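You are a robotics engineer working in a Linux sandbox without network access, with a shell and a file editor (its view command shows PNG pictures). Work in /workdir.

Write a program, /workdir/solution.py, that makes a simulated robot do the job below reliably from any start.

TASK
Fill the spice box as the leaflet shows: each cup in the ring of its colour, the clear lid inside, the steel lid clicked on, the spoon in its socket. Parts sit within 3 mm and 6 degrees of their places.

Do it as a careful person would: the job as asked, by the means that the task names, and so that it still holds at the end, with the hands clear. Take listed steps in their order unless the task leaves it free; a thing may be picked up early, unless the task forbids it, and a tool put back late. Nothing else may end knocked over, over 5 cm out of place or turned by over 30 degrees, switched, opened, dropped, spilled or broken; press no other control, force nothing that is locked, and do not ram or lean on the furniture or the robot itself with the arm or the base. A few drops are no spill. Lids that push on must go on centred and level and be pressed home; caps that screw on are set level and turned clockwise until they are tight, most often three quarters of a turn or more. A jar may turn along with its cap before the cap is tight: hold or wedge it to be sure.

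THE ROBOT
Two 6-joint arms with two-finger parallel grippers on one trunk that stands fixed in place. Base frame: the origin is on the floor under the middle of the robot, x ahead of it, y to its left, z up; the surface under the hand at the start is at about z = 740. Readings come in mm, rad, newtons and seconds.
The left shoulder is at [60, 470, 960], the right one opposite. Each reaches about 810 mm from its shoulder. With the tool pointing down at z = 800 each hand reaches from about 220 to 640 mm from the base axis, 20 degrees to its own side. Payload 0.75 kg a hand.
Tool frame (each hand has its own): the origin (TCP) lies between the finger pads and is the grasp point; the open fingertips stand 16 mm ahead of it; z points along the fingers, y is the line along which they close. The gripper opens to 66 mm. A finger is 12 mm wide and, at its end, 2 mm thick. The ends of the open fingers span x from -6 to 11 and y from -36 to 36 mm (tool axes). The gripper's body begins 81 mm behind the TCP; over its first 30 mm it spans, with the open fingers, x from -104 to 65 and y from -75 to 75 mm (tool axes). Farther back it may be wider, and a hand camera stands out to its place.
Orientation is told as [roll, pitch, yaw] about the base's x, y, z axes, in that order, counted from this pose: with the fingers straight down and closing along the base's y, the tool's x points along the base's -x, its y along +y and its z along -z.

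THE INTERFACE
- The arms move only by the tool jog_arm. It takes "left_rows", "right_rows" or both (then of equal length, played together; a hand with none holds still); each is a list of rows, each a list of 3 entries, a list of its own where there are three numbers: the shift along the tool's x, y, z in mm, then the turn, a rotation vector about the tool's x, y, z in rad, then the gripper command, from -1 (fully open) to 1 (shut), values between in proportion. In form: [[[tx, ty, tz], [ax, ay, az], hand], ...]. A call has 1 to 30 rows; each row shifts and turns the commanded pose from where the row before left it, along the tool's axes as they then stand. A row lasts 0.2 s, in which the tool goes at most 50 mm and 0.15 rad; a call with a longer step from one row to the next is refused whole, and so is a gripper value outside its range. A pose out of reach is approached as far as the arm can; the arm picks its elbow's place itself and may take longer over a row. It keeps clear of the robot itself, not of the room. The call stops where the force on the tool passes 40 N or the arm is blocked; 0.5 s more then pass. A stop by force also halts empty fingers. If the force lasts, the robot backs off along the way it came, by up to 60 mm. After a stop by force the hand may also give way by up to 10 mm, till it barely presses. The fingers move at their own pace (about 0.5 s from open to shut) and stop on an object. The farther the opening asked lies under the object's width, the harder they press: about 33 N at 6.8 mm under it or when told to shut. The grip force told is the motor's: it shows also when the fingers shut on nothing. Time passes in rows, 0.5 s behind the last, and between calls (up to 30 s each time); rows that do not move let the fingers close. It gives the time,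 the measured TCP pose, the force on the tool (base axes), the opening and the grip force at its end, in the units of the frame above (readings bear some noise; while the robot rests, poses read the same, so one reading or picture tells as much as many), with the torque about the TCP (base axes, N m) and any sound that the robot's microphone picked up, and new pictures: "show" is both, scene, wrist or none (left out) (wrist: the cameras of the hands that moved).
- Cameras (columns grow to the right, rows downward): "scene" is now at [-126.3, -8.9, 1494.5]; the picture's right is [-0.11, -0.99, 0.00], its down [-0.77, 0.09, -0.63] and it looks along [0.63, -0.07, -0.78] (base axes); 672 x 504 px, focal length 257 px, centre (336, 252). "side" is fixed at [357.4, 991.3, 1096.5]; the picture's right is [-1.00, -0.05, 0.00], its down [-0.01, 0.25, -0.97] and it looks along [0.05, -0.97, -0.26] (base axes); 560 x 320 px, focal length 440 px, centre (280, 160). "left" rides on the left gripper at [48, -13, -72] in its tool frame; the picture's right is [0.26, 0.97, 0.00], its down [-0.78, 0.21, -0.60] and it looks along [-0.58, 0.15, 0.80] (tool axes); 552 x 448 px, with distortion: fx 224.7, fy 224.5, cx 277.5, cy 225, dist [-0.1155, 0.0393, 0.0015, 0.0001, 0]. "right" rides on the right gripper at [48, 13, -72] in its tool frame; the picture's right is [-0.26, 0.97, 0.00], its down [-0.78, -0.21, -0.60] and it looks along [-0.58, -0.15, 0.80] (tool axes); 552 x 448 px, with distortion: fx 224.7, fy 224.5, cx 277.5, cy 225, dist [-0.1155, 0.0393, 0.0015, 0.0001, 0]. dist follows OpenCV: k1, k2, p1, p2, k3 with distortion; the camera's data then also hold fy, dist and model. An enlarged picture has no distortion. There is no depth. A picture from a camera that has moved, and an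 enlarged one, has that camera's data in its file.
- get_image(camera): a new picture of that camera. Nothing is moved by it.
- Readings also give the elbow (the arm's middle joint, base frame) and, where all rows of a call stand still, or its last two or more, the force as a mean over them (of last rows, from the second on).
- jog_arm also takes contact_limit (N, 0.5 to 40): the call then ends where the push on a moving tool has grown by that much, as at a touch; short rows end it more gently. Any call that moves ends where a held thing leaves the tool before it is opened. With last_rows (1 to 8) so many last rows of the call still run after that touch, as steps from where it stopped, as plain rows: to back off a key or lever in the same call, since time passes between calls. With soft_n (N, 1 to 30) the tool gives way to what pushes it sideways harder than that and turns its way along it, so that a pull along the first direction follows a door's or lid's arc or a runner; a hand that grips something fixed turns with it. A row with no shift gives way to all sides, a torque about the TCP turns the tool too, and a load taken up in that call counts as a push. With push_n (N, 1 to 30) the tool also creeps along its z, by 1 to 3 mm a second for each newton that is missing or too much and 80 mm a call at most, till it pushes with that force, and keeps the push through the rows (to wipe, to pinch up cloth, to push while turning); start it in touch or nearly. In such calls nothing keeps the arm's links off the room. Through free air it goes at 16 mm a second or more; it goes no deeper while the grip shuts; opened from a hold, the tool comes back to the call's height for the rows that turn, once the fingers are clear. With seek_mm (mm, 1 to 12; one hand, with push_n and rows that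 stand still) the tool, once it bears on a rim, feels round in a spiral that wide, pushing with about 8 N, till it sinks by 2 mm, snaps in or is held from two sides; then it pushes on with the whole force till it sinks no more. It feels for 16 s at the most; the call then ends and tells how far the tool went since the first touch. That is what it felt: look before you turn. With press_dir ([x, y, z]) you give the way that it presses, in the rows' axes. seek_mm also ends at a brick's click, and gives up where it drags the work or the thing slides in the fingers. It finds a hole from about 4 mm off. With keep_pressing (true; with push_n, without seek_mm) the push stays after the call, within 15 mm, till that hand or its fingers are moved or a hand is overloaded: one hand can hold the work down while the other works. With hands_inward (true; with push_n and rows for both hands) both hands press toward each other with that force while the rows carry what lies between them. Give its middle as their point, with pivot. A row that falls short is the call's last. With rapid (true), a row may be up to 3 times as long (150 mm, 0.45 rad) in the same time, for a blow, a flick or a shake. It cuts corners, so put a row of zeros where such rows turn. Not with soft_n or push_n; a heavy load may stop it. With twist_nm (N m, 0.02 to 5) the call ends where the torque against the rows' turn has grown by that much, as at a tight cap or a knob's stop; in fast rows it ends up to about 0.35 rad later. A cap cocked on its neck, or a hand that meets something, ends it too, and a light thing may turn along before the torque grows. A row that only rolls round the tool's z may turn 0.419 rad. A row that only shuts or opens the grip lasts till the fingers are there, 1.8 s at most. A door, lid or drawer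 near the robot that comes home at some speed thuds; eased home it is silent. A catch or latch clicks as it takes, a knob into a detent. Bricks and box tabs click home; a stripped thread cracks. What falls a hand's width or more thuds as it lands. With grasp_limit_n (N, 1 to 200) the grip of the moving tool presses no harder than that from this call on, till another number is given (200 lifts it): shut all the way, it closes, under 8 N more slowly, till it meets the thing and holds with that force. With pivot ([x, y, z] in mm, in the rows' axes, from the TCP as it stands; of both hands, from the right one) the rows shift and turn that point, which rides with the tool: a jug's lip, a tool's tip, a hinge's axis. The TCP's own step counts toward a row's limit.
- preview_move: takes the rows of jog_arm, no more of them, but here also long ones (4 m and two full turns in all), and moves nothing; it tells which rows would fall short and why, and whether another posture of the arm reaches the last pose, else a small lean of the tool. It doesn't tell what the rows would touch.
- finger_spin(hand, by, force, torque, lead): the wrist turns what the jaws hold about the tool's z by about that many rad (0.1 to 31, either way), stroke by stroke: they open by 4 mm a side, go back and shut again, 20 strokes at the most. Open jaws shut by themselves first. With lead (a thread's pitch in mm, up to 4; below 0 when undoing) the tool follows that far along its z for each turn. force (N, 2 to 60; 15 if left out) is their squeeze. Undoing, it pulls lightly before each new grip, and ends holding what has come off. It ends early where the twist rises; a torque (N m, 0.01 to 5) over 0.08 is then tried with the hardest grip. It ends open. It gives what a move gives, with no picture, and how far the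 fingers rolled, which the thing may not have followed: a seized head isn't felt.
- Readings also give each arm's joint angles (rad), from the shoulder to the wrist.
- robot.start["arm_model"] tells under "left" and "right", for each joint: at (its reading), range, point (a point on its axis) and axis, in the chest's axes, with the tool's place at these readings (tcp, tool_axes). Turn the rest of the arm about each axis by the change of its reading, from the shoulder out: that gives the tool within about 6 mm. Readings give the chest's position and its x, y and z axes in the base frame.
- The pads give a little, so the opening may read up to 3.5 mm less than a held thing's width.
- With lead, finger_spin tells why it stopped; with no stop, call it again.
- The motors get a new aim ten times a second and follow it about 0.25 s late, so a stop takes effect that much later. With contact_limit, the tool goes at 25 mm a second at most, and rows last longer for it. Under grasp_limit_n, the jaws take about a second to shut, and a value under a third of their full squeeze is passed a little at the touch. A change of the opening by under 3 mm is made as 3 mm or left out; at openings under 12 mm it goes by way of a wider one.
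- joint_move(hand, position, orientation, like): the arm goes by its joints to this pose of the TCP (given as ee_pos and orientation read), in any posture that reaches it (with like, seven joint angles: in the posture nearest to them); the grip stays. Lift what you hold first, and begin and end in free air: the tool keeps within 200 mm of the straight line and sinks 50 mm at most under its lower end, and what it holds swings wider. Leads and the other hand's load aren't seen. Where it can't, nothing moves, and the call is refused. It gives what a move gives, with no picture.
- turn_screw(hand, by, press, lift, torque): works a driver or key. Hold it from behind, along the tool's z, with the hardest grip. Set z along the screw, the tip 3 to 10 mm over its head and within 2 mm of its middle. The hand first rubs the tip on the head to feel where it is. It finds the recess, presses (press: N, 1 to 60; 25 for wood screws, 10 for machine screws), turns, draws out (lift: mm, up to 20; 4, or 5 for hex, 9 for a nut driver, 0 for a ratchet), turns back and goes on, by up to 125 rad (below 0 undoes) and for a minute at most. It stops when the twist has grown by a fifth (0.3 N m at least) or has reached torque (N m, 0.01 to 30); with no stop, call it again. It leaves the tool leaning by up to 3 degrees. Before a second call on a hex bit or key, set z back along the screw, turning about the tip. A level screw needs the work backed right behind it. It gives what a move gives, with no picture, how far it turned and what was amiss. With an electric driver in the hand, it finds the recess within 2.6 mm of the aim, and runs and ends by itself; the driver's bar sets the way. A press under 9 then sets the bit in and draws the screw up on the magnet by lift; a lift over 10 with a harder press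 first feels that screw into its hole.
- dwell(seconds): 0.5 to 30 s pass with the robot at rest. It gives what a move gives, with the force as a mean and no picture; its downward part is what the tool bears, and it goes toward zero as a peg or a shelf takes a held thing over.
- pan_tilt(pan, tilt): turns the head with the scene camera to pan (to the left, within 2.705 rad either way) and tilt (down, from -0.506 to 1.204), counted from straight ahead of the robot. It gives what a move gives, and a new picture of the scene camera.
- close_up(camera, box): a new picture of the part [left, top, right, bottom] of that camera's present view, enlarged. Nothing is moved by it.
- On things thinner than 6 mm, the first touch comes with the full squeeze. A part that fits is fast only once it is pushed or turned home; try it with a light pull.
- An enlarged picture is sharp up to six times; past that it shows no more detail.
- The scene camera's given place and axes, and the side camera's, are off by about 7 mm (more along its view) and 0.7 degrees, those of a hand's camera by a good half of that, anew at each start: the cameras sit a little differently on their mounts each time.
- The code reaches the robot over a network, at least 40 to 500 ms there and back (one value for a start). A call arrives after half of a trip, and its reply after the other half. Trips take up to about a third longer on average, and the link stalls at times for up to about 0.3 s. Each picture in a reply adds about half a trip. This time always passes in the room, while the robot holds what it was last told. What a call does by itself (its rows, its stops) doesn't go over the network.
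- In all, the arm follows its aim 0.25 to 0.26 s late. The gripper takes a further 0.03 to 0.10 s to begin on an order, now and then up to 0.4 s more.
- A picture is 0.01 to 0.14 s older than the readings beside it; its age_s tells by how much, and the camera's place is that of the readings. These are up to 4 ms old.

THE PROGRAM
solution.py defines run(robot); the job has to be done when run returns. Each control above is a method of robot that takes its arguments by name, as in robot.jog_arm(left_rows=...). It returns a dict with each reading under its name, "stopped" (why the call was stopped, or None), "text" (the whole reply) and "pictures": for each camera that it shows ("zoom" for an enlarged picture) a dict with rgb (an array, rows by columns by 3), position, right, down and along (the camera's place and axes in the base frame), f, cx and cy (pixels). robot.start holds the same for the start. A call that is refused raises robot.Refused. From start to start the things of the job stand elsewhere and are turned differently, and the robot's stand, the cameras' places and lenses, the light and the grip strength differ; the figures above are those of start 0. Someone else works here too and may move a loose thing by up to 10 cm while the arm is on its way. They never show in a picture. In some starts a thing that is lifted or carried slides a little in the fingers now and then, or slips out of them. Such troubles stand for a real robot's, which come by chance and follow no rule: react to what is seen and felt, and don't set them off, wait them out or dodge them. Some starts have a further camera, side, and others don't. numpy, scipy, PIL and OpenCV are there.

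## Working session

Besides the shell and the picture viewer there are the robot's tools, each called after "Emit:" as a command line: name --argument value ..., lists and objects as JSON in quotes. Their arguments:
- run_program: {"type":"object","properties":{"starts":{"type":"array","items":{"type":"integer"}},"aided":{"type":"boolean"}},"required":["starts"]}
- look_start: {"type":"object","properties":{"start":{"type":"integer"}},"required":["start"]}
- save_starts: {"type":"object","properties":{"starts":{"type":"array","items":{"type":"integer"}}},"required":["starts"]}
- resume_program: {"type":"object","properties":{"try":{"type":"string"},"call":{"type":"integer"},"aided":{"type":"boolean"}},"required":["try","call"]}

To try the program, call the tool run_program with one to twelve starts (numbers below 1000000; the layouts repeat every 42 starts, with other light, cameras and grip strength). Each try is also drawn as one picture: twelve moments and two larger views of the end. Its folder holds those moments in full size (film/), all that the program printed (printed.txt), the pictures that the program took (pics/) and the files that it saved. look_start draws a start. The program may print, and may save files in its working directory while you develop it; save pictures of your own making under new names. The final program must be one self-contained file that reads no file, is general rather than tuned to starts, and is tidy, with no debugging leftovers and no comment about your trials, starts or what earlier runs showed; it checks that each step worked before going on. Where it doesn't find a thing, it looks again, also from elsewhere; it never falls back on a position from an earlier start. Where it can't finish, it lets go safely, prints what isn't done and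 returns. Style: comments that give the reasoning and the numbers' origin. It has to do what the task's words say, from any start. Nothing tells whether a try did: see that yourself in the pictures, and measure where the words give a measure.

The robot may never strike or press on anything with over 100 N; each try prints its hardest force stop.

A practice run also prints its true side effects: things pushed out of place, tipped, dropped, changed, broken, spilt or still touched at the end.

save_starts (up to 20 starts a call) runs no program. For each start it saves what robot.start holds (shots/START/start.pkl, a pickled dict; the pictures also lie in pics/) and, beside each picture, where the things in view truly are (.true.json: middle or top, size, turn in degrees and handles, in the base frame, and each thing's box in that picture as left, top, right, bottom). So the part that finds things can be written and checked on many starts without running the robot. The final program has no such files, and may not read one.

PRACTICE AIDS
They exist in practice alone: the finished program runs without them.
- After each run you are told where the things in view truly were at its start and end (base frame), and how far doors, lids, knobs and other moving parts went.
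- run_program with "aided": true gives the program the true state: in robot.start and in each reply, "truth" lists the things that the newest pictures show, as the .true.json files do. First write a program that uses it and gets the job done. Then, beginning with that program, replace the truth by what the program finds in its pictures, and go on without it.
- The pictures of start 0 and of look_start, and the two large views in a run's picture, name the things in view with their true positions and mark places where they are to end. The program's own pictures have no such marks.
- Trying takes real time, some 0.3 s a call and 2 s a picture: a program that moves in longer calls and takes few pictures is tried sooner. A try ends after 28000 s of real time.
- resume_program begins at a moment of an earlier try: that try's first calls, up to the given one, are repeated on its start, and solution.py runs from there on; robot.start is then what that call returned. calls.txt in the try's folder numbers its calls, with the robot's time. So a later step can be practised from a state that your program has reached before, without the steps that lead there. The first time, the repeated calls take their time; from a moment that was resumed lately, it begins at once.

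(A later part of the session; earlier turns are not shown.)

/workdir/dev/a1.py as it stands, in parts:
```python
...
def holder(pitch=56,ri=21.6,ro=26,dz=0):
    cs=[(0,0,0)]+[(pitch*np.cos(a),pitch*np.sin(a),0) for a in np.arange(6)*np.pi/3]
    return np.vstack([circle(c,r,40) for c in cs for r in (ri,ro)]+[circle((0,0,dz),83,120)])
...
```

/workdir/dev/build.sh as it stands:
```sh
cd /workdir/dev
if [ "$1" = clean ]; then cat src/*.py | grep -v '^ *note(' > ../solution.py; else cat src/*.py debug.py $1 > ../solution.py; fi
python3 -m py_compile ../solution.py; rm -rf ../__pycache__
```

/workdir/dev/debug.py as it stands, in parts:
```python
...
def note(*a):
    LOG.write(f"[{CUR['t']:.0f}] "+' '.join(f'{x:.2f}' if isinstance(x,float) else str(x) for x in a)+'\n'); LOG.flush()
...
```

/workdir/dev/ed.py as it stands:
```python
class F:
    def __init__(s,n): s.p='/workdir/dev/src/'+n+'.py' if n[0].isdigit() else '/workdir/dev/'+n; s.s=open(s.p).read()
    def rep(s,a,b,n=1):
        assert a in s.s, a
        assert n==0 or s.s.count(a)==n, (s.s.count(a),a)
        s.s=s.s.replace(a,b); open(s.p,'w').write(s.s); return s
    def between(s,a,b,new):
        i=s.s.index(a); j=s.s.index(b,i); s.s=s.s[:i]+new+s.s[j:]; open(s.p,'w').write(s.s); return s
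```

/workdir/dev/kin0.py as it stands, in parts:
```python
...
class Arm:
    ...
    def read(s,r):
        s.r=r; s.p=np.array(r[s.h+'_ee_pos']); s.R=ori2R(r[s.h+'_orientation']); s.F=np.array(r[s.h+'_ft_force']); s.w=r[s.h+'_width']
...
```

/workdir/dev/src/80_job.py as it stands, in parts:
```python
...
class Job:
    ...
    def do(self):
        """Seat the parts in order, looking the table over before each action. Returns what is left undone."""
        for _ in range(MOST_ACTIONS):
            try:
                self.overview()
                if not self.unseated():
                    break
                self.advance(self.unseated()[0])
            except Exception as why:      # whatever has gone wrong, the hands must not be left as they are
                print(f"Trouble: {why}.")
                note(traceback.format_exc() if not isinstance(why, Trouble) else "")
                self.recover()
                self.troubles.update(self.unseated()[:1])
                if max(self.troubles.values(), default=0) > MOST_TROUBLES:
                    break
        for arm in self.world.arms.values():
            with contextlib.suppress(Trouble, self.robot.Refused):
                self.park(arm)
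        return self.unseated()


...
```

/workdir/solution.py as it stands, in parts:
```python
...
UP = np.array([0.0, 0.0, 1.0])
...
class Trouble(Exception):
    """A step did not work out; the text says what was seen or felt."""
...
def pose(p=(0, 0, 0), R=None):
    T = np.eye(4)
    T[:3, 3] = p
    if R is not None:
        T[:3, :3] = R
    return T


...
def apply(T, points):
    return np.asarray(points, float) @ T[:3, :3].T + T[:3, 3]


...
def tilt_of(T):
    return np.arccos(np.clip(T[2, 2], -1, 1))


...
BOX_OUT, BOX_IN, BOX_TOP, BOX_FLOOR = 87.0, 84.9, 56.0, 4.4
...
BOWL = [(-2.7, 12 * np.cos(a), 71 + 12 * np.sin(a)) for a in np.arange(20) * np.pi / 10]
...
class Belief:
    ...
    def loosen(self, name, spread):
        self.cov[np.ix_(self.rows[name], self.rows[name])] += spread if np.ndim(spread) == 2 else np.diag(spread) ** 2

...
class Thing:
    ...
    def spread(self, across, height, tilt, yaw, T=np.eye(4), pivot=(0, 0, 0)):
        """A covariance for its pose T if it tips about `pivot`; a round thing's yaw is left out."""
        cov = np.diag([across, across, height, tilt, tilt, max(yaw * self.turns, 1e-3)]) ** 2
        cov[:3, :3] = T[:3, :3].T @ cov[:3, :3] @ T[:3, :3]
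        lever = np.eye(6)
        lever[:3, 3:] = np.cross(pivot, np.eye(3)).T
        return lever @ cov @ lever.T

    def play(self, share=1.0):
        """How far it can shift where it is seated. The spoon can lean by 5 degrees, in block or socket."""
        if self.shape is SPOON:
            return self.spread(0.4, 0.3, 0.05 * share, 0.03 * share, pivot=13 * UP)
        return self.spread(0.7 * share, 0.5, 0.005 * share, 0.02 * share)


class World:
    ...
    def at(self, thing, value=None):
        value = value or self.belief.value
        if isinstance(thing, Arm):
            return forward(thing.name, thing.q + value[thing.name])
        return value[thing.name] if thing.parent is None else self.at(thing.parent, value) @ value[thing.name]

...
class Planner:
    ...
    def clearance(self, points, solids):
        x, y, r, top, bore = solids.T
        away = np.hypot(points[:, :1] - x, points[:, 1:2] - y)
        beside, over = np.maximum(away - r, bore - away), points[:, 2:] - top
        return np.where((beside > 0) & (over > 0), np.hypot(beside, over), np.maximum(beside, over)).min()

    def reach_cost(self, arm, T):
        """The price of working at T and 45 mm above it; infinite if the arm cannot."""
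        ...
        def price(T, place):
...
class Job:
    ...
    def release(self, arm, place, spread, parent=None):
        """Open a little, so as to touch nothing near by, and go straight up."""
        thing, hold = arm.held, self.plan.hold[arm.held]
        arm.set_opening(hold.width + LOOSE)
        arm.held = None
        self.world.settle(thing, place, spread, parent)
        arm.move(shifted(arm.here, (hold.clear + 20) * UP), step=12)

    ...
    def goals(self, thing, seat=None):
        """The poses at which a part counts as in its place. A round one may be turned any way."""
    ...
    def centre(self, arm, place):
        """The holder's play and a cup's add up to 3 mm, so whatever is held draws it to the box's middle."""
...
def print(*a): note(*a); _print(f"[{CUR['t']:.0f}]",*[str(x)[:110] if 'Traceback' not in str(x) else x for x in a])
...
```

```bash
cd /workdir/dev; cat > src/00_head.py <<'EOF'
"""Fill the spice box as its leaflet shows.

The leaflet's order: the holder into the box with its notch on the key; salt; fennel and mustard; chilli
and turmeric; rock salt and cumin, each in the ring of its colour; the clear lid; the steel lid, pressed
until it snaps; and last the spoon, handle down, in the socket on the box's side.

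The parts have 1 to 2 mm of play, while the arms' readings are several millimetres and degrees off. So
nothing is placed by the readings alone:
- Every thing is a simple shape whose edges are fitted to pictures (Shape, View, fit).
- One filter keeps the poses of the things, each held part's seat in the fingers, and the errors of
  arms and cameras, and every fit improves all of them (Belief, World).
- Before each action the head checks that the loose things are where they were, and searches anew for
  any that were moved or have fallen (Survey).
- The arms are steered by where the hands truly are (Arm), along ways and with grasps that are chosen
  for reach and clearance (Planner). The box is slid to where both hands reach into it, and back.
- Each part is looked at before it is taken, in the fingers, over its place and after it is let go (Job).
"""
EOF
cat > /tmp/p.py <<'EOF'
import ed
f=ed.F('25_things')
f.rep('''              blocks=[[(x, y * s, 71 + (z - 71) * s) for x, s in ((-2.3, 0.9), (0.8, 0.55), (2.2, 0)) for _, y, z in BOWL]])''',
'''              blocks=[[(x, y * s, 71 + (z - 71) * s) for x, s in ((-2.3, 0.9), (0.8, 0.55), (2.2, 0))
                       for _, y, z in BOWL]])''')
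f=ed.F('70_plan')
f.rep('''                        free = next(s for s in range(300) if self.clearance(apply(T, tips) + s * way, solids) < 0 or s > 250)
''','''                        free = next((s for s in range(150) if self.clearance(apply(T, tips) + s * way, solids) < 0), 0)
''')
f.rep('''                        if 20 < free < 150:
                            cost = price(first, here) + self.reach_cost(arm, last) + 60 / depth + 2 * (not arm.calibrated)
                            options.append((cost, arm, first, last))''','''                        if free > 20:
                            cost = price(first, here) + self.reach_cost(arm, last) + 60 / depth
                            options.append((cost + 2 * (not arm.calibrated), arm, first, last))''')
f=ed.F('80_job')
f.rep('''        self.release(arm, goals[0] if tilt_of(place) < 1 and not thing.turns else place, thing.spread(3, 0.5, 0.002, 0.05))
''','''        rests = goals[0] if tilt_of(place) < 1 and not thing.turns else place      # a tipped cup rocks upright
        self.release(arm, rests, thing.spread(3, 0.5, 0.002, 0.05))
''')
f.rep('''                        self.centre(arm, world.at(world.box) @ pose(BOX_FLOOR * UP + there[:3, 3] * [1, 1, 0], there[:3, :3]))
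''','''                        self.centre(arm, there)
''')
f.rep('''    def centre(self, arm, place):
        """The holder's play and a cup's add up to 3 mm, so whatever is held draws it to the box's middle."""
        goal, foot''','''    def centre(self, arm, there):
        """The holder's play and a cup's add up to 3 mm, so whatever is held draws it to the box's middle."""
        world = self.world
        place = world.at(world.box) @ pose(BOX_FLOOR * UP + there[:3, 3] * [1, 1, 0], there[:3, :3])
        goal, foot''')
f.rep('''            self.world.belief.loosen(self.world.holder.name, self.world.holder.play() * (arm.held is not self.world.holder))
''','''            if arm.held is not world.holder:
                world.belief.loosen(world.holder.name, world.holder.play())
''')
f.rep('''        lane = [(apply(here, (x, y, 0)) + s * shift, r + 5) for s in np.linspace(0, 1, 12) for x, y, r, _ in world.box.solids]
''','''        lane = [(apply(here, (x, y, 0)) + s * shift, r + 5)
                for s in np.linspace(0, 1, 12) for x, y, r, _ in world.box.solids]
''')
f.rep('''        """Where the closed box goes back to: near its first place, if the spoon can still be put in 15 mm past that."""''',
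'''        """Where the closed box goes back to: as near its first place as leaves the spoon 15 mm of reach to spare."""''')
f.rep('''        if not thing.known:
            raise Trouble(f"the {thing.name} is nowhere to be seen")''','''        if not thing.known:
            self.troubles[thing] += 2      # three such searches are enough
            raise Trouble(f"the {thing.name} is nowhere to be seen")''')
EOF
PYTHONPATH=. python3 /tmp/p.py; awk 'length>120{print FILENAME":"FNR": "length}' src/*.py; sh build.sh clean; python3 - <<'EOF'
import ast,re
s=open('/workdir/solution.py').read(); t=ast.parse(s)
names=[n.name for n in ast.walk(t) if isinstance(n,(ast.FunctionDef,ast.ClassDef))]+[x.id for n in t.body if isinstance(n,ast.Assign) for tg in n.targets for x in ast.walk(tg) if isinstance(x,ast.Name)]
print([n for n in set(names) if len(re.findall(r'\b'+n+r'\b',s))<2])
for f in ast.walk(t):
    if isinstance(f,ast.FunctionDef):
        st={x.id for x in ast.walk(f) if isinstance(x,ast.Name) and isinstance(x.ctx,ast.Store)}|{a.arg for a in f.args.args}; ld={x.id for x in ast.walk(f) if isinstance(x,ast.Name) and isinstance(x.ctx,ast.Load)}
        u=st-ld-{'_','self'}
        if u: print(f.name,u)
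print(len(s.splitlines()), re.findall(r'\n\n\n\n+',s).__len__())
EOF
grep -n "^# -----" -B3 ../solution.py | grep -c "^[0-9]*-$"
```

```text
src/80_job.py:390: 121
[]
1934 2
19
```

```bash
cd /workdir/dev; sed -n 390p src/80_job.py; python3 - <<'EOF'
import ed
f=ed.F('80_job')
f.rep('''        """Where the closed box goes back to: as near its first place as leaves the spoon 15 mm of reach to spare."""''','''        """Where the closed box goes: as near its first place as leaves the spoon 15 mm of reach to spare."""''')
open('build.sh','w').write('''cd /workdir/dev
if [ "$1" = clean ]; then cat src/*.py | grep -v '^ *note(' | python3 -c "
import sys,re
s=re.sub(r'\\n+(# ------)', r'\\n\\n\\n\\1', sys.stdin.read()); sys.stdout.write(re.sub(r'\\n{4,}', '\\n\\n\\n', s))" > ../solution.py; else cat src/*.py debug.py $1 > ../solution.py; fi
python3 -m py_compile ../solution.py; rm -rf ../__pycache__
''')
EOF
sh build.sh clean; awk 'length>120{print FNR": "$0}' ../solution.py; sed -n 14,24p ../solution.py; grep -n "^# -----" ../solution.py | awk '{print length($0), $0}' | cut -c1-110; sed -i 's/note(traceback.format_exc() if not isinstance(why, Trouble) else "")/note(traceback.format_exc()) if not isinstance(why, Trouble) else None/' src/80_job.py; sh build.sh
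```

```text
            if self.plan.carry(world.spoon, world.at(world.spoon), [shifted(goal, (left - 15) * unit(astray) - astray)]):
1837:             if self.plan.carry(world.spoon, world.at(world.spoon), [shifted(goal, (left - 15) * unit(astray) - astray)]):
- The arms are steered by where the hands truly are (Arm), along ways and with grasps that are chosen
  for reach and clearance (Planner). The box is slid to where both hands reach into it, and back.
- Each part is looked at before it is taken, in the fingers, over its place and after it is let go (Job).
"""
import contextlib
import copy
from collections import Counter, namedtuple

import cv2
import numpy as np
from scipy.spatial import ConvexHull
96 39:# ---------------------------------------------------------------------------------- geometry
97 111:# -------------------------------------------------------------------------------- kinematics
97 159:# ------------------------------------------------------------------------------------ shapes
99 341:# ---------------------------------------------------------------- fitting a shape to a picture
100 514:# ------------------------------------------------------------- what is believed about the scene
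96 788:# ------------------------------------------------------------------- looking over the table
98 1029:# -------------------------------------------------------------------------------------- arms
98 1180:# ---------------------------------------------------------------------------------- planning
98 1458:# ----------------------------------------------------------------------------------- the job
```

Emit:
run_program --starts '[126,127,128,129,130,131,133,138,140,142,144,145]' --aided true

```text
start 126: the program ran to its end; ended at 623 s after 361 calls; force stops 0; side effects: none; picture: runs/024_start126/film.png
truly, at the start (base frame, mm): spice box middle [490.0, 18.0, 768.0], turned -90.0 degrees; cup holder middle [533.0, -332.0, 759.0], turned -87.0 degrees; salt cup middle [401.0, -227.0, 770.0], turned -87.0 degrees; turmeric cup middle [309.0, -391.0, 770.0], turned -176.0 degrees; mustard seed cup middle [480.0, -190.0, 770.0], turned 95.0 degrees; fennel cup middle [394.0, -304.0, 770.0], turned -87.0 degrees; chilli powder cup middle [562.0, -145.0, 770.0], turned -87.0 degrees; cumin cup middle [390.0, -135.0, 770.0], turned -38.0 degrees; rock salt cup middle [300.0, -35.0, 761.0], turned -112.0 degrees; clear inner lid middle [373.0, 235.0, 759.0], turned -83.0 degrees; spice spoon middle [312.0, -151.0, 791.0], turned -87.0 degrees; spice box lid middle [505.0, 378.0, 774.0], turned -83.0 degrees; spice board middle [453.0, -270.0, 755.0], turned -87.0 degrees; lid board middle [442.0, 310.0, 744.0], turned -83.0 degrees
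truly, at the end (base frame, mm): spice box middle [466.0, 10.0, 768.0], turned -93.0 degrees; cup holder middle [466.0, 23.0, 755.0], turned -93.0 degrees; salt cup middle [466.0, 23.0, 766.0], turned -91.0 degrees; turmeric cup middle [464.0, -32.0, 766.0], turned -58.0 degrees; mustard seed cup middle [513.0, -9.0, 766.0], turned 153.0 degrees; fennel cup middle [517.0, 48.0, 766.0], turned -30.0 degrees; chilli powder cup middle [470.0, 80.0, 766.0], turned -76.0 degrees; cumin cup middle [420.0, 54.0, 766.0], turned -85.0 degrees; rock salt cup middle [417.0, -3.0, 766.0], turned -129.0 degrees; clear inner lid middle [466.0, 23.0, 798.0], turned -130.0 degrees; spice spoon middle [461.0, -83.0, 792.0], turned -93.0 degrees; spice box lid middle [466.0, 23.0, 813.0], turned -117.0 degrees; lid board middle [442.0, 310.0, 744.0], turned -83.0 degrees; spice board middle [453.0, -270.0, 755.0], turned -87.0 degrees; yellow t-shirt middle [633.0, -591.0, 772.0], its own corners (two of the hem, then the upper outer ends) [[554.0, -595.0, 741.0], [626.0, -587.0, 741.0], [682.0, -689.0, 741.0], [578.0, -514.0, 741.0]], the middle of its top edge [717.0, -614.0, 745.0], 21% lying open; blue napkin middle [642.0, 618.0, 765.0], its own corners [[600.0, 626.0, 741.0], [638.0, 728.0, 741.0], [592.0, 637.0, 789.0], [707.0, 494.0, 743.0]], 21% lying open
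[619] The spice box is filled and closed, and the spoon is in its socket.
[619] END hold1y0 salt1 fenn1 must2 chil1 turm1 rock1 cumi1 clea1 stee1 spoo1y0

start 127: the program ran to its end; ended at 658 s after 348 calls; force stops 0; side effects: none; picture: runs/024_start127/film.png
truly, at the start (base frame, mm): spice box middle [490.0, -32.0, 768.0], turned -90.0 degrees; cup holder middle [577.0, -411.0, 755.0], turned -146.0 degrees; salt cup middle [400.0, -270.0, 770.0], turned -90.0 degrees; turmeric cup middle [345.0, -407.0, 770.0], turned 71.0 degrees; mustard seed cup middle [497.0, -240.0, 770.0], turned -66.0 degrees; fennel cup middle [390.0, -347.0, 770.0], turned -90.0 degrees; chilli powder cup middle [590.0, -174.0, 770.0], turned -14.0 degrees; cumin cup middle [272.0, -309.0, 767.0], turned -112.0 degrees; rock salt cup middle [371.0, -182.0, 770.0], turned -59.0 degrees; clear inner lid middle [358.0, 206.0, 759.0], turned -98.0 degrees; spice spoon middle [315.0, -190.0, 791.0], turned -90.0 degrees; spice box lid middle [523.0, 310.0, 774.0], turned -98.0 degrees; spice board middle [450.0, -315.0, 755.0], turned -90.0 degrees; lid board middle [445.0, 260.0, 744.0], turned -98.0 degrees
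truly, at the end (base frame, mm): spice box middle [471.0, -35.0, 768.0], turned -93.0 degrees; cup holder middle [473.0, -21.0, 755.0], turned -94.0 degrees; salt cup middle [473.0, -22.0, 766.0], turned -123.0 degrees; turmeric cup middle [470.0, -77.0, 766.0], turned -174.0 degrees; mustard seed cup middle [519.0, -53.0, 766.0], turned 118.0 degrees; fennel cup middle [523.0, 3.0, 766.0], turned 26.0 degrees; chilli powder cup middle [477.0, 34.0, 766.0], turned 13.0 degrees; cumin cup middle [428.0, 12.0, 766.0], turned 176.0 degrees; rock salt cup middle [422.0, -46.0, 766.0], turned 147.0 degrees; clear inner lid middle [473.0, -22.0, 798.0], turned -147.0 degrees; spice spoon middle [465.0, -129.0, 792.0], turned -93.0 degrees; spice box lid middle [472.0, -22.0, 813.0], turned -147.0 degrees; spice board middle [451.0, -317.0, 755.0], turned -90.0 degrees; lid board middle [445.0, 260.0, 744.0], turned -98.0 degrees; blue napkin middle [642.0, 568.0, 765.0], its own corners [[600.0, 576.0, 741.0], [638.0, 678.0, 741.0], [592.0, 587.0, 789.0], [707.0, 444.0, 743.0]], 21% lying open; yellow t-shirt middle [633.0, -641.0, 772.0], its own corners (two of the hem, then the upper outer ends) [[554.0, -645.0, 741.0], [626.0, -637.0, 741.0], [682.0, -739.0, 741.0], [578.0, -564.0, 741.0]], the middle of its top edge [717.0, -664.0, 745.0], 21% lying open
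[247] Trouble: the right hand does not see the mustard where it should be.
[654] The spice box is filled and closed, and the spoon is in its socket.
[654] END hold2y-1 salt1 fenn1 must1 chil2 turm2 rock1 cumi5 clea1 stee0 spoo1y0t3

start 128: the program ran to its end; ended at 550 s after 335 calls; force stops 0; side effects: none; picture: runs/024_start128/film.png
truly, at the start (base frame, mm): spice box middle [536.0, -31.0, 768.0], turned -85.0 degrees; cup holder middle [627.0, -357.0, 756.0], turned 178.0 degrees; salt cup middle [450.0, -270.0, 770.0], turned -90.0 degrees; turmeric cup middle [383.0, -420.0, 770.0], turned -117.0 degrees; mustard seed cup middle [530.0, -195.0, 770.0], turned -90.0 degrees; fennel cup middle [483.0, -369.0, 770.0], turned 177.0 degrees; chilli powder cup middle [639.0, -190.0, 770.0], turned -10.0 degrees; cumin cup middle [370.0, -251.0, 770.0], turned 114.0 degrees; rock salt cup middle [346.0, -93.0, 761.0], turned 177.0 degrees; clear inner lid middle [403.0, 196.0, 759.0], turned -87.0 degrees; spice spoon middle [365.0, -190.0, 791.0], turned -90.0 degrees; spice box lid middle [545.0, 329.0, 774.0], turned -87.0 degrees; spice board middle [500.0, -315.0, 755.0], turned -90.0 degrees; lid board middle [478.0, 265.0, 744.0], turned -87.0 degrees
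truly, at the end (base frame, mm): spice box middle [514.0, -26.0, 768.0], turned -85.0 degrees; cup holder middle [513.0, -13.0, 755.0], turned -86.0 degrees; salt cup middle [513.0, -14.0, 766.0], turned -55.0 degrees; turmeric cup middle [518.0, -68.0, 766.0], turned -38.0 degrees; mustard seed cup middle [564.0, -37.0, 766.0], turned -145.0 degrees; fennel cup middle [560.0, 19.0, 766.0], turned -179.0 degrees; chilli powder cup middle [510.0, 43.0, 766.0], turned 25.0 degrees; cumin cup middle [463.0, 13.0, 766.0], turned 119.0 degrees; rock salt cup middle [466.0, -44.0, 766.0], turned -163.0 degrees; clear inner lid middle [512.0, -15.0, 798.0], turned -142.0 degrees; spice spoon middle [522.0, -119.0, 792.0], turned -86.0 degrees; spice box lid middle [513.0, -13.0, 813.0], turned -112.0 degrees; spice board middle [500.0, -315.0, 755.0], turned -90.0 degrees; lid board middle [478.0, 265.0, 744.0], turned -87.0 degrees; blue napkin middle [692.0, 568.0, 765.0], its own corners [[650.0, 576.0, 741.0], [688.0, 678.0, 741.0], [642.0, 587.0, 789.0], [757.0, 444.0, 743.0]], 21% lying open; yellow t-shirt middle [683.0, -641.0, 772.0], its own corners (two of the hem, then the upper outer ends) [[604.0, -645.0, 741.0], [676.0, -637.0, 741.0], [732.0, -739.0, 741.0], [628.0, -564.0, 741.0]], the middle of its top edge [767.0, -664.0, 745.0], 21% lying open
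[547] The spice box is filled and closed, and the spoon is in its socket.
[547] END hold1y-1 salt1 fenn1 must0 chil2 turm1 rock2 cumi3 clea2 stee0 spoo1y-1

start 129: the program ran to its end; ended at 542 s after 334 calls; force stops 0; side effects: none; picture: runs/024_start129/film.png
truly, at the start (base frame, mm): spice box middle [490.0, -32.0, 768.0], turned -90.0 degrees; cup holder middle [553.0, -416.0, 759.0], turned -49.0 degrees; salt cup middle [402.0, -285.0, 770.0], turned -93.0 degrees; turmeric cup middle [340.0, -457.0, 770.0], turned 146.0 degrees; mustard seed cup middle [293.0, -93.0, 761.0], turned -62.0 degrees; fennel cup middle [387.0, -374.0, 770.0], turned -142.0 degrees; chilli powder cup middle [586.0, -234.0, 770.0], turned 62.0 degrees; cumin cup middle [289.0, -281.0, 770.0], turned 142.0 degrees; rock salt cup middle [497.0, -237.0, 770.0], turned 98.0 degrees; clear inner lid middle [362.0, 187.0, 759.0], turned -92.0 degrees; spice spoon middle [322.0, -201.0, 791.0], turned -93.0 degrees; spice box lid middle [514.0, 308.0, 774.0], turned -92.0 degrees; spice board middle [450.0, -333.0, 755.0], turned -93.0 degrees; lid board middle [442.0, 250.0, 744.0], turned -92.0 degrees; yellow t-shirt middle [633.0, -641.0, 772.0], its own corners (two of the hem, then the upper outer ends) [[554.0, -645.0, 741.0], [626.0, -637.0, 741.0], [682.0, -739.0, 741.0], [578.0, -564.0, 741.0]], the middle of its top edge [717.0, -664.0, 745.0], 21% lying open
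truly, at the end (base frame, mm): spice box middle [466.0, -40.0, 768.0], turned -95.0 degrees; cup holder middle [468.0, -26.0, 755.0], turned -95.0 degrees; salt cup middle [468.0, -26.0, 766.0], turned -114.0 degrees; turmeric cup middle [463.0, -81.0, 766.0], turned -98.0 degrees; mustard seed cup middle [514.0, -59.0, 766.0], turned 70.0 degrees; fennel cup middle [520.0, -1.0, 766.0], turned -72.0 degrees; chilli powder cup middle [473.0, 31.0, 766.0], turned 117.0 degrees; cumin cup middle [423.0, 6.0, 766.0], turned -2.0 degrees; rock salt cup middle [417.0, -50.0, 766.0], turned 94.0 degrees; clear inner lid middle [468.0, -27.0, 798.0], turned -142.0 degrees; spice spoon middle [458.0, -134.0, 792.0], turned -95.0 degrees; spice box lid middle [467.0, -27.0, 813.0], turned -96.0 degrees; spice board middle [449.0, -334.0, 755.0], turned -93.0 degrees; lid board middle [442.0, 250.0, 744.0], turned -92.0 degrees; blue napkin middle [642.0, 568.0, 765.0], its own corners [[600.0, 576.0, 741.0], [638.0, 678.0, 741.0], [592.0, 587.0, 789.0], [707.0, 444.0, 743.0]], 21% lying open; yellow t-shirt middle [633.0, -641.0, 772.0], its own corners (two of the hem, then the upper outer ends) [[554.0, -645.0, 741.0], [626.0, -637.0, 741.0], [682.0, -739.0, 741.0], [578.0, -564.0, 741.0]], the middle of its top edge [717.0, -664.0, 745.0], 21% lying open
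[540] The spice box is filled and closed, and the spoon is in its socket.
[540] END hold1y0 salt1 fenn3 must1 chil2 turm2 rock1 cumi2 clea1 stee0 spoo1y0t3

start 130: the program ran to its end; ended at 538 s after 345 calls; force stops 0; side effects: none; picture: runs/024_start130/film.png
truly, at the start (base frame, mm): spice box middle [540.0, 68.0, 768.0], turned -90.0 degrees; cup holder middle [603.0, -321.0, 756.0], turned -93.0 degrees; salt cup middle [437.0, -182.0, 770.0], turned -126.0 degrees; turmeric cup middle [378.0, -278.0, 770.0], turned -30.0 degrees; mustard seed cup middle [570.0, -101.0, 770.0], turned 106.0 degrees; fennel cup middle [440.0, -247.0, 770.0], turned -90.0 degrees; chilli powder cup middle [649.0, -103.0, 770.0], turned 37.0 degrees; cumin cup middle [417.0, -96.0, 770.0], turned -142.0 degrees; rock salt cup middle [370.0, -6.0, 761.0], turned -156.0 degrees; clear inner lid middle [432.0, 285.0, 759.0], turned -86.0 degrees; spice spoon middle [365.0, -90.0, 791.0], turned -90.0 degrees; spice box lid middle [572.0, 420.0, 774.0], turned -86.0 degrees; spice board middle [500.0, -215.0, 755.0], turned -90.0 degrees; lid board middle [506.0, 356.0, 744.0], turned -86.0 degrees
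truly, at the end (base frame, mm): spice box middle [518.0, 59.0, 768.0], turned -92.0 degrees; cup holder middle [519.0, 72.0, 755.0], turned -93.0 degrees; salt cup middle [520.0, 72.0, 766.0], turned -144.0 degrees; turmeric cup middle [515.0, 16.0, 766.0], turned 27.0 degrees; mustard seed cup middle [567.0, 42.0, 766.0], turned 74.0 degrees; fennel cup middle [569.0, 98.0, 766.0], turned 73.0 degrees; chilli powder cup middle [521.0, 128.0, 766.0], turned 65.0 degrees; cumin cup middle [473.0, 103.0, 766.0], turned -174.0 degrees; rock salt cup middle [469.0, 45.0, 766.0], turned -129.0 degrees; clear inner lid middle [519.0, 72.0, 798.0], turned -103.0 degrees; spice spoon middle [514.0, -34.0, 792.0], turned -93.0 degrees; spice box lid middle [518.0, 72.0, 813.0], turned -134.0 degrees; lid board middle [506.0, 356.0, 744.0], turned -86.0 degrees; yellow t-shirt middle [683.0, -541.0, 772.0], its own corners (two of the hem, then the upper outer ends) [[604.0, -545.0, 741.0], [676.0, -537.0, 741.0], [732.0, -639.0, 741.0], [628.0, -464.0, 741.0]], the middle of its top edge [767.0, -564.0, 745.0], 21% lying open; spice board middle [500.0, -215.0, 755.0], turned -90.0 degrees; blue napkin middle [692.0, 668.0, 765.0], its own corners [[650.0, 676.0, 741.0], [688.0, 778.0, 741.0], [642.0, 687.0, 789.0], [757.0, 544.0, 743.0]], 21% lying open
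[536] The spice box is filled and closed, and the spoon is in its socket.
[536] END hold1y-1 salt2 fenn1 must1 chil1 turm2 rock1 cumi2 clea1 stee0 spoo1y-1

start 131: the program ran to its end; ended at 587 s after 341 calls; force stops 0; side effects: none; picture: runs/024_start131/film.png
truly, at the start (base frame, mm): spice box middle [473.0, 74.0, 768.0], turned -89.0 degrees; cup holder middle [575.0, -291.0, 756.0], turned 169.0 degrees; salt cup middle [400.0, -170.0, 770.0], turned -90.0 degrees; turmeric cup middle [293.0, -321.0, 770.0], turned -130.0 degrees; mustard seed cup middle [480.0, -95.0, 770.0], turned -90.0 degrees; fennel cup middle [423.0, -318.0, 770.0], turned 78.0 degrees; chilli powder cup middle [599.0, -74.0, 770.0], turned 115.0 degrees; cumin cup middle [322.0, -154.0, 770.0], turned -15.0 degrees; rock salt cup middle [298.0, 33.0, 761.0], turned 85.0 degrees; clear inner lid middle [354.0, 285.0, 759.0], turned -91.0 degrees; spice spoon middle [314.0, -90.0, 791.0], turned -90.0 degrees; spice box lid middle [505.0, 408.0, 774.0], turned -91.0 degrees; spice board middle [450.0, -215.0, 755.0], turned -90.0 degrees; lid board middle [433.0, 349.0, 744.0], turned -91.0 degrees
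truly, at the end (base frame, mm): spice box middle [449.0, 70.0, 768.0], turned -86.0 degrees; cup holder middle [448.0, 84.0, 755.0], turned -87.0 degrees; salt cup middle [448.0, 84.0, 766.0], turned -41.0 degrees; turmeric cup middle [451.0, 28.0, 766.0], turned -38.0 degrees; mustard seed cup middle [498.0, 58.0, 766.0], turned -175.0 degrees; fennel cup middle [494.0, 115.0, 766.0], turned 142.0 degrees; chilli powder cup middle [446.0, 140.0, 766.0], turned 148.0 degrees; cumin cup middle [398.0, 108.0, 766.0], turned -12.0 degrees; rock salt cup middle [401.0, 53.0, 766.0], turned 163.0 degrees; clear inner lid middle [448.0, 81.0, 798.0], turned -117.0 degrees; spice spoon middle [455.0, -24.0, 792.0], turned -86.0 degrees; spice box lid middle [449.0, 83.0, 813.0], turned -147.0 degrees; lid board middle [433.0, 349.0, 744.0], turned -91.0 degrees; yellow t-shirt middle [633.0, -541.0, 772.0], its own corners (two of the hem, then the upper outer ends) [[554.0, -545.0, 741.0], [626.0, -537.0, 741.0], [682.0, -639.0, 741.0], [578.0, -464.0, 741.0]], the middle of its top edge [717.0, -564.0, 745.0], 21% lying open; blue napkin middle [642.0, 668.0, 765.0], its own corners [[600.0, 676.0, 741.0], [638.0, 778.0, 741.0], [592.0, 687.0, 789.0], [707.0, 544.0, 743.0]], 21% lying open; spice board middle [450.0, -215.0, 755.0], turned -90.0 degrees
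[584] The spice box is filled and closed, and the spoon is in its socket.
[584] END hold1y-1 salt1 fenn1 must1 chil2 turm1 rock2 cumi1 clea2 stee1 spoo1y0t3

start 133: the program ran to its end; ended at 717 s after 381 calls; force stops 0; side effects: none; picture: runs/024_start133/film.png
truly, at the start (base frame, mm): spice box middle [490.0, 68.0, 768.0], turned -90.0 degrees; cup holder middle [564.0, -302.0, 756.0], turned -176.0 degrees; salt cup middle [400.0, -170.0, 770.0], turned -90.0 degrees; turmeric cup middle [422.0, -363.0, 770.0], turned 165.0 degrees; mustard seed cup middle [476.0, -76.0, 770.0], turned 134.0 degrees; fennel cup middle [425.0, -254.0, 770.0], turned -95.0 degrees; chilli powder cup middle [578.0, -106.0, 770.0], turned 115.0 degrees; cumin cup middle [270.0, -155.0, 766.0], turned -90.0 degrees; rock salt cup middle [284.0, -17.0, 761.0], turned 105.0 degrees; clear inner lid middle [356.0, 286.0, 759.0], turned -87.0 degrees; spice spoon middle [315.0, -90.0, 791.0], turned -90.0 degrees; spice box lid middle [497.0, 420.0, 774.0], turned -87.0 degrees; spice board middle [450.0, -215.0, 755.0], turned -90.0 degrees; lid board middle [430.0, 356.0, 744.0], turned -87.0 degrees
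truly, at the end (base frame, mm): spice box middle [470.0, 68.0, 768.0], turned -88.0 degrees; cup holder middle [470.0, 82.0, 755.0], turned -88.0 degrees; salt cup middle [471.0, 81.0, 766.0], turned -42.0 degrees; turmeric cup middle [472.0, 25.0, 766.0], turned -120.0 degrees; mustard seed cup middle [521.0, 56.0, 766.0], turned 122.0 degrees; fennel cup middle [517.0, 112.0, 766.0], turned -45.0 degrees; chilli powder cup middle [467.0, 138.0, 766.0], turned 149.0 degrees; cumin cup middle [420.0, 107.0, 766.0], turned -171.0 degrees; rock salt cup middle [423.0, 51.0, 766.0], turned -178.0 degrees; clear inner lid middle [470.0, 82.0, 798.0], turned -114.0 degrees; spice spoon middle [473.0, -26.0, 792.0], turned -88.0 degrees; spice box lid middle [470.0, 81.0, 813.0], turned -144.0 degrees; lid board middle [430.0, 356.0, 744.0], turned -87.0 degrees; yellow t-shirt middle [633.0, -541.0, 772.0], its own corners (two of the hem, then the upper outer ends) [[554.0, -545.0, 741.0], [626.0, -537.0, 741.0], [682.0, -639.0, 741.0], [578.0, -464.0, 741.0]], the middle of its top edge [717.0, -564.0, 745.0], 21% lying open; blue napkin middle [642.0, 668.0, 765.0], its own corners [[600.0, 676.0, 741.0], [638.0, 778.0, 741.0], [592.0, 687.0, 789.0], [707.0, 544.0, 743.0]], 21% lying open; spice board middle [450.0, -215.0, 755.0], turned -90.0 degrees
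[272] Trouble: the right hand does not see the fennel where it should be.
[713] The spice box is filled and closed, and the spoon is in its socket.
[713] END hold1y0 salt1 fenn1 must2 chil1 turm1 rock1 cumi0 clea1 stee0 spoo1y0t3

start 138: the program ran to its end; ended at 677 s after 402 calls; force stops 0; side effects: none; picture: runs/024_start138/film.png
truly, at the start (base frame, mm): spice box middle [540.0, 18.0, 768.0], turned -90.0 degrees; cup holder middle [587.0, -365.0, 759.0], turned -176.0 degrees; salt cup middle [450.0, -220.0, 770.0], turned -90.0 degrees; turmeric cup middle [391.0, -386.0, 770.0], turned 153.0 degrees; mustard seed cup middle [530.0, -145.0, 770.0], turned -90.0 degrees; fennel cup middle [440.0, -297.0, 770.0], turned -90.0 degrees; chilli powder cup middle [649.0, -183.0, 770.0], turned -21.0 degrees; cumin cup middle [368.0, -63.0, 761.0], turned 17.0 degrees; rock salt cup middle [453.0, -137.0, 770.0], turned -52.0 degrees; clear inner lid middle [426.0, 233.0, 759.0], turned -91.0 degrees; spice spoon middle [365.0, -140.0, 791.0], turned -90.0 degrees; spice box lid middle [577.0, 355.0, 774.0], turned -91.0 degrees; spice board middle [500.0, -265.0, 755.0], turned -90.0 degrees; lid board middle [506.0, 297.0, 744.0], turned -91.0 degrees
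truly, at the end (base frame, mm): spice box middle [502.0, 14.0, 768.0], turned -101.0 degrees; cup holder middle [505.0, 27.0, 755.0], turned -101.0 degrees; salt cup middle [506.0, 25.0, 766.0], turned -70.0 degrees; turmeric cup middle [496.0, -27.0, 766.0], turned -144.0 degrees; mustard seed cup middle [548.0, -10.0, 766.0], turned -114.0 degrees; fennel cup middle [558.0, 44.0, 766.0], turned -107.0 degrees; chilli powder cup middle [516.0, 81.0, 766.0], turned -2.0 degrees; cumin cup middle [463.0, 63.0, 766.0], turned 51.0 degrees; rock salt cup middle [453.0, 8.0, 766.0], turned -168.0 degrees; clear inner lid middle [504.0, 29.0, 798.0], turned -116.0 degrees; spice spoon middle [485.0, -76.0, 792.0], turned -102.0 degrees; spice box lid middle [505.0, 27.0, 813.0], turned -130.0 degrees; lid board middle [506.0, 297.0, 744.0], turned -91.0 degrees; spice board middle [500.0, -265.0, 755.0], turned -90.0 degrees; yellow t-shirt middle [683.0, -590.0, 772.0], its own corners (two of the hem, then the upper outer ends) [[604.0, -595.0, 741.0], [676.0, -587.0, 741.0], [732.0, -689.0, 741.0], [629.0, -513.0, 741.0]], the middle of its top edge [767.0, -613.0, 745.0], 21% lying open; blue napkin middle [691.0, 618.0, 765.0], its own corners [[650.0, 626.0, 741.0], [688.0, 728.0, 741.0], [642.0, 637.0, 789.0], [757.0, 494.0, 743.0]], 21% lying open
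[129] Trouble: the left hand does not see the box where it should be.
[234] Trouble: the right hand does not see the salt where it should be.
[674] The spice box is filled and closed, and the spoon is in its socket.
[674] END hold1y0 salt2 fenn1 must1 chil1 turm3 rock2 cumi1 clea2 stee1 spoo2y-1

start 140: the program ran to its end; ended at 761 s after 378 calls; force stops 0; side effects: none; picture: runs/024_start140/film.png
truly, at the start (base frame, mm): spice box middle [503.0, 28.0, 768.0], turned -88.0 degrees; cup holder middle [575.0, -337.0, 759.0], turned -92.0 degrees; salt cup middle [400.0, -220.0, 770.0], turned -90.0 degrees; turmeric cup middle [299.0, -355.0, 770.0], turned -85.0 degrees; mustard seed cup middle [409.0, -144.0, 770.0], turned 53.0 degrees; fennel cup middle [390.0, -297.0, 770.0], turned -90.0 degrees; chilli powder cup middle [598.0, -164.0, 770.0], turned 174.0 degrees; cumin cup middle [334.0, -224.0, 770.0], turned 128.0 degrees; rock salt cup middle [321.0, -47.0, 761.0], turned 101.0 degrees; clear inner lid middle [379.0, 238.0, 759.0], turned -88.0 degrees; spice spoon middle [315.0, -140.0, 791.0], turned -90.0 degrees; spice box lid middle [522.0, 370.0, 774.0], turned -88.0 degrees; lid board middle [454.0, 307.0, 744.0], turned -88.0 degrees; spice board middle [450.0, -265.0, 755.0], turned -90.0 degrees
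truly, at the end (base frame, mm): spice box middle [477.0, 10.0, 768.0], turned -92.0 degrees; cup holder middle [479.0, 23.0, 755.0], turned -91.0 degrees; salt cup middle [479.0, 23.0, 766.0], turned -80.0 degrees; turmeric cup middle [478.0, -31.0, 766.0], turned -72.0 degrees; mustard seed cup middle [527.0, -6.0, 766.0], turned -65.0 degrees; fennel cup middle [527.0, 49.0, 766.0], turned -124.0 degrees; chilli powder cup middle [480.0, 79.0, 766.0], turned -142.0 degrees; cumin cup middle [431.0, 53.0, 766.0], turned 94.0 degrees; rock salt cup middle [429.0, -3.0, 766.0], turned 115.0 degrees; clear inner lid middle [478.0, 23.0, 798.0], turned -105.0 degrees; spice spoon middle [473.0, -83.0, 792.0], turned -93.0 degrees; spice box lid middle [478.0, 23.0, 813.0], turned -120.0 degrees; lid board middle [454.0, 307.0, 744.0], turned -88.0 degrees; spice board middle [450.0, -265.0, 755.0], turned -90.0 degrees; yellow t-shirt middle [633.0, -590.0, 772.0], its own corners (two of the hem, then the upper outer ends) [[554.0, -595.0, 741.0], [626.0, -587.0, 741.0], [682.0, -689.0, 741.0], [579.0, -513.0, 741.0]], the middle of its top edge [717.0, -613.0, 745.0], 21% lying open; blue napkin middle [641.0, 618.0, 765.0], its own corners [[600.0, 626.0, 741.0], [638.0, 728.0, 741.0], [592.0, 637.0, 789.0], [707.0, 494.0, 743.0]], 21% lying open
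[208] Trouble: the right hand does not see the salt where it should be.
[674] Trouble: the spoon has its hollow on the other side.
[696] Trouble: the spoon has its hollow on the other side.
[756] The spice box is filled and closed, and the spoon is in its socket.
[756] END hold2y1 salt2 fenn0 must2 chil1 turm3 rock1 cumi1 clea1 stee1 spoo1y-1

start 142: the program ran to its end; ended at 1022 s after 507 calls; force stops 0; side effects: none; picture: runs/024_start142/film.png
truly, at the start (base frame, mm): spice box middle [590.0, 18.0, 768.0], turned -90.0 degrees; cup holder middle [638.0, -370.0, 756.0], turned 86.0 degrees; salt cup middle [495.0, -219.0, 770.0], turned -90.0 degrees; turmeric cup middle [411.0, -402.0, 770.0], turned 74.0 degrees; mustard seed cup middle [416.0, -216.0, 770.0], turned -177.0 degrees; fennel cup middle [485.0, -296.0, 770.0], turned -90.0 degrees; chilli powder cup middle [659.0, -143.0, 770.0], turned -90.0 degrees; cumin cup middle [592.0, -204.0, 770.0], turned -180.0 degrees; rock salt cup middle [560.0, -143.0, 770.0], turned -162.0 degrees; clear inner lid middle [472.0, 251.0, 759.0], turned -96.0 degrees; spice spoon middle [409.0, -140.0, 791.0], turned -90.0 degrees; spice box lid middle [633.0, 360.0, 774.0], turned -96.0 degrees; spice board middle [545.0, -264.0, 755.0], turned -90.0 degrees; lid board middle [557.0, 308.0, 744.0], turned -96.0 degrees
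truly, at the end (base frame, mm): spice box middle [575.0, 17.0, 768.0], turned -86.0 degrees; cup holder middle [575.0, 30.0, 755.0], turned -85.0 degrees; salt cup middle [575.0, 30.0, 766.0], turned -86.0 degrees; turmeric cup middle [580.0, -26.0, 766.0], turned 154.0 degrees; mustard seed cup middle [626.0, 6.0, 766.0], turned 111.0 degrees; fennel cup middle [621.0, 61.0, 766.0], turned 174.0 degrees; chilli powder cup middle [571.0, 87.0, 766.0], turned -51.0 degrees; cumin cup middle [525.0, 54.0, 766.0], turned -86.0 degrees; rock salt cup middle [530.0, -1.0, 766.0], turned -158.0 degrees; clear inner lid middle [574.0, 29.0, 798.0], turned -107.0 degrees; spice spoon middle [581.0, -75.0, 792.0], turned -86.0 degrees; spice box lid middle [575.0, 30.0, 813.0], turned -120.0 degrees; lid board middle [557.0, 308.0, 744.0], turned -96.0 degrees; spice board middle [545.0, -264.0, 755.0], turned -90.0 degrees
[281] Trouble: stopped in row 7 (right hand): the held thing left the tool.
[329] Trouble: the left hand does not see the fennel where it should be.
[343] Trouble: the left hand does not see the fennel where it should be.
[360] Trouble: the left hand does not see the fennel where it should be.
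[599] Trouble: stopped in row 9 (right hand): the held thing left the tool.
[1018] The spice box is filled and closed, and the spoon is in its socket.
[1018] END hold1y1 salt1 fenn1 must2 chil1 turm2 rock2 cumi1 clea1 stee1 spoo1y0t2

start 144: the program ran to its end; ended at 702 s after 377 calls; force stops 0; side effects: none; picture: runs/024_start144/film.png
truly, at the start (base frame, mm): spice box middle [490.0, 18.0, 768.0], turned -90.0 degrees; cup holder middle [559.0, -369.0, 759.0], turned -27.0 degrees; salt cup middle [401.0, -238.0, 770.0], turned -87.0 degrees; turmeric cup middle [365.0, -388.0, 770.0], turned -101.0 degrees; mustard seed cup middle [468.0, -211.0, 770.0], turned -153.0 degrees; fennel cup middle [396.0, -316.0, 770.0], turned -87.0 degrees; chilli powder cup middle [592.0, -143.0, 770.0], turned -165.0 degrees; cumin cup middle [292.0, -250.0, 770.0], turned 141.0 degrees; rock salt cup middle [314.0, -15.0, 761.0], turned -97.0 degrees; clear inner lid middle [360.0, 225.0, 759.0], turned -89.0 degrees; spice spoon middle [312.0, -163.0, 791.0], turned -87.0 degrees; spice box lid middle [505.0, 355.0, 774.0], turned -89.0 degrees; spice board middle [454.0, -280.0, 755.0], turned -87.0 degrees; lid board middle [436.0, 293.0, 744.0], turned -89.0 degrees
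truly, at the end (base frame, mm): spice box middle [470.0, 6.0, 768.0], turned -92.0 degrees; cup holder middle [471.0, 20.0, 755.0], turned -92.0 degrees; salt cup middle [471.0, 19.0, 766.0], turned -104.0 degrees; turmeric cup middle [469.0, -36.0, 766.0], turned -26.0 degrees; mustard seed cup middle [519.0, -11.0, 766.0], turned 158.0 degrees; fennel cup middle [521.0, 45.0, 766.0], turned -128.0 degrees; chilli powder cup middle [473.0, 75.0, 766.0], turned -137.0 degrees; cumin cup middle [424.0, 50.0, 766.0], turned -9.0 degrees; rock salt cup middle [421.0, -6.0, 766.0], turned -83.0 degrees; clear inner lid middle [471.0, 19.0, 798.0], turned -135.0 degrees; spice spoon middle [467.0, -86.0, 792.0], turned -92.0 degrees; spice box lid middle [470.0, 19.0, 813.0], turned -121.0 degrees; lid board middle [436.0, 293.0, 744.0], turned -89.0 degrees; spice board middle [454.0, -280.0, 755.0], turned -87.0 degrees; yellow t-shirt middle [633.0, -591.0, 772.0], its own corners (two of the hem, then the upper outer ends) [[554.0, -595.0, 741.0], [626.0, -587.0, 741.0], [682.0, -689.0, 741.0], [578.0, -514.0, 741.0]], the middle of its top edge [717.0, -614.0, 745.0], 21% lying open; blue napkin middle [642.0, 618.0, 765.0], its own corners [[600.0, 626.0, 741.0], [638.0, 728.0, 741.0], [592.0, 637.0, 789.0], [707.0, 494.0, 743.0]], 21% lying open
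[210] Trouble: stopped in row 10 (right hand): the held thing left the tool.
[698] The spice box is filled and closed, and the spoon is in its socket.
[698] END hold1y0 salt1 fenn1 must1 chil1 turm1 rock1 cumi2 clea1 stee0 spoo1y0

start 145: the program ran to its end; ended at 613 s after 370 calls; force stops 0; side effects: none; picture: runs/024_start145/film.png
truly, at the start (base frame, mm): spice box middle [490.0, -82.0, 768.0], turned -90.0 degrees; cup holder middle [524.0, -455.0, 759.0], turned -93.0 degrees; salt cup middle [404.0, -337.0, 770.0], turned -93.0 degrees; turmeric cup middle [321.0, -460.0, 770.0], turned -96.0 degrees; mustard seed cup middle [472.0, -250.0, 770.0], turned -11.0 degrees; fennel cup middle [390.0, -414.0, 770.0], turned -93.0 degrees; chilli powder cup middle [544.0, -306.0, 770.0], turned -171.0 degrees; cumin cup middle [293.0, -354.0, 770.0], turned 65.0 degrees; rock salt cup middle [323.0, -111.0, 761.0], turned 126.0 degrees; clear inner lid middle [359.0, 151.0, 759.0], turned -94.0 degrees; spice spoon middle [323.0, -253.0, 791.0], turned -93.0 degrees; spice box lid middle [516.0, 266.0, 774.0], turned -94.0 degrees; lid board middle [442.0, 211.0, 744.0], turned -94.0 degrees; spice board middle [451.0, -385.0, 755.0], turned -93.0 degrees; spice box leaflet middle [761.0, -100.0, 873.0], turned -91.0 degrees
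truly, at the end (base frame, mm): spice box middle [467.0, -70.0, 768.0], turned -87.0 degrees; cup holder middle [465.0, -57.0, 755.0], turned -87.0 degrees; salt cup middle [465.0, -56.0, 766.0], turned -89.0 degrees; turmeric cup middle [468.0, -113.0, 766.0], turned -19.0 degrees; mustard seed cup middle [515.0, -83.0, 766.0], turned -174.0 degrees; fennel cup middle [512.0, -25.0, 766.0], turned -105.0 degrees; chilli powder cup middle [463.0, 0.0, 766.0], turned -93.0 degrees; cumin cup middle [416.0, -32.0, 766.0], turned -171.0 degrees; rock salt cup middle [419.0, -87.0, 766.0], turned 113.0 degrees; clear inner lid middle [465.0, -58.0, 798.0], turned -61.0 degrees; spice spoon middle [471.0, -163.0, 792.0], turned -87.0 degrees; spice box lid middle [466.0, -57.0, 813.0], turned -105.0 degrees; spice board middle [451.0, -385.0, 755.0], turned -93.0 degrees; blue napkin middle [642.0, 518.0, 765.0], its own corners [[600.0, 526.0, 741.0], [638.0, 628.0, 741.0], [592.0, 537.0, 789.0], [707.0, 394.0, 743.0]], 21% lying open; lid board middle [442.0, 211.0, 744.0], turned -94.0 degrees; yellow t-shirt middle [633.0, -691.0, 772.0], its own corners (two of the hem, then the upper outer ends) [[554.0, -695.0, 741.0], [626.0, -687.0, 741.0], [682.0, -789.0, 741.0], [578.0, -614.0, 741.0]], the middle of its top edge [717.0, -714.0, 745.0], 21% lying open
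[122] Trouble: stopped in row 6 (right hand): the held thing left the tool.
[610] The spice box is filled and closed, and the spoon is in its socket.
[610] END hold1y0 salt2 fenn2 must1 chil1 turm1 rock1 cumi1 clea2 stee0 spoo1y0t2
```

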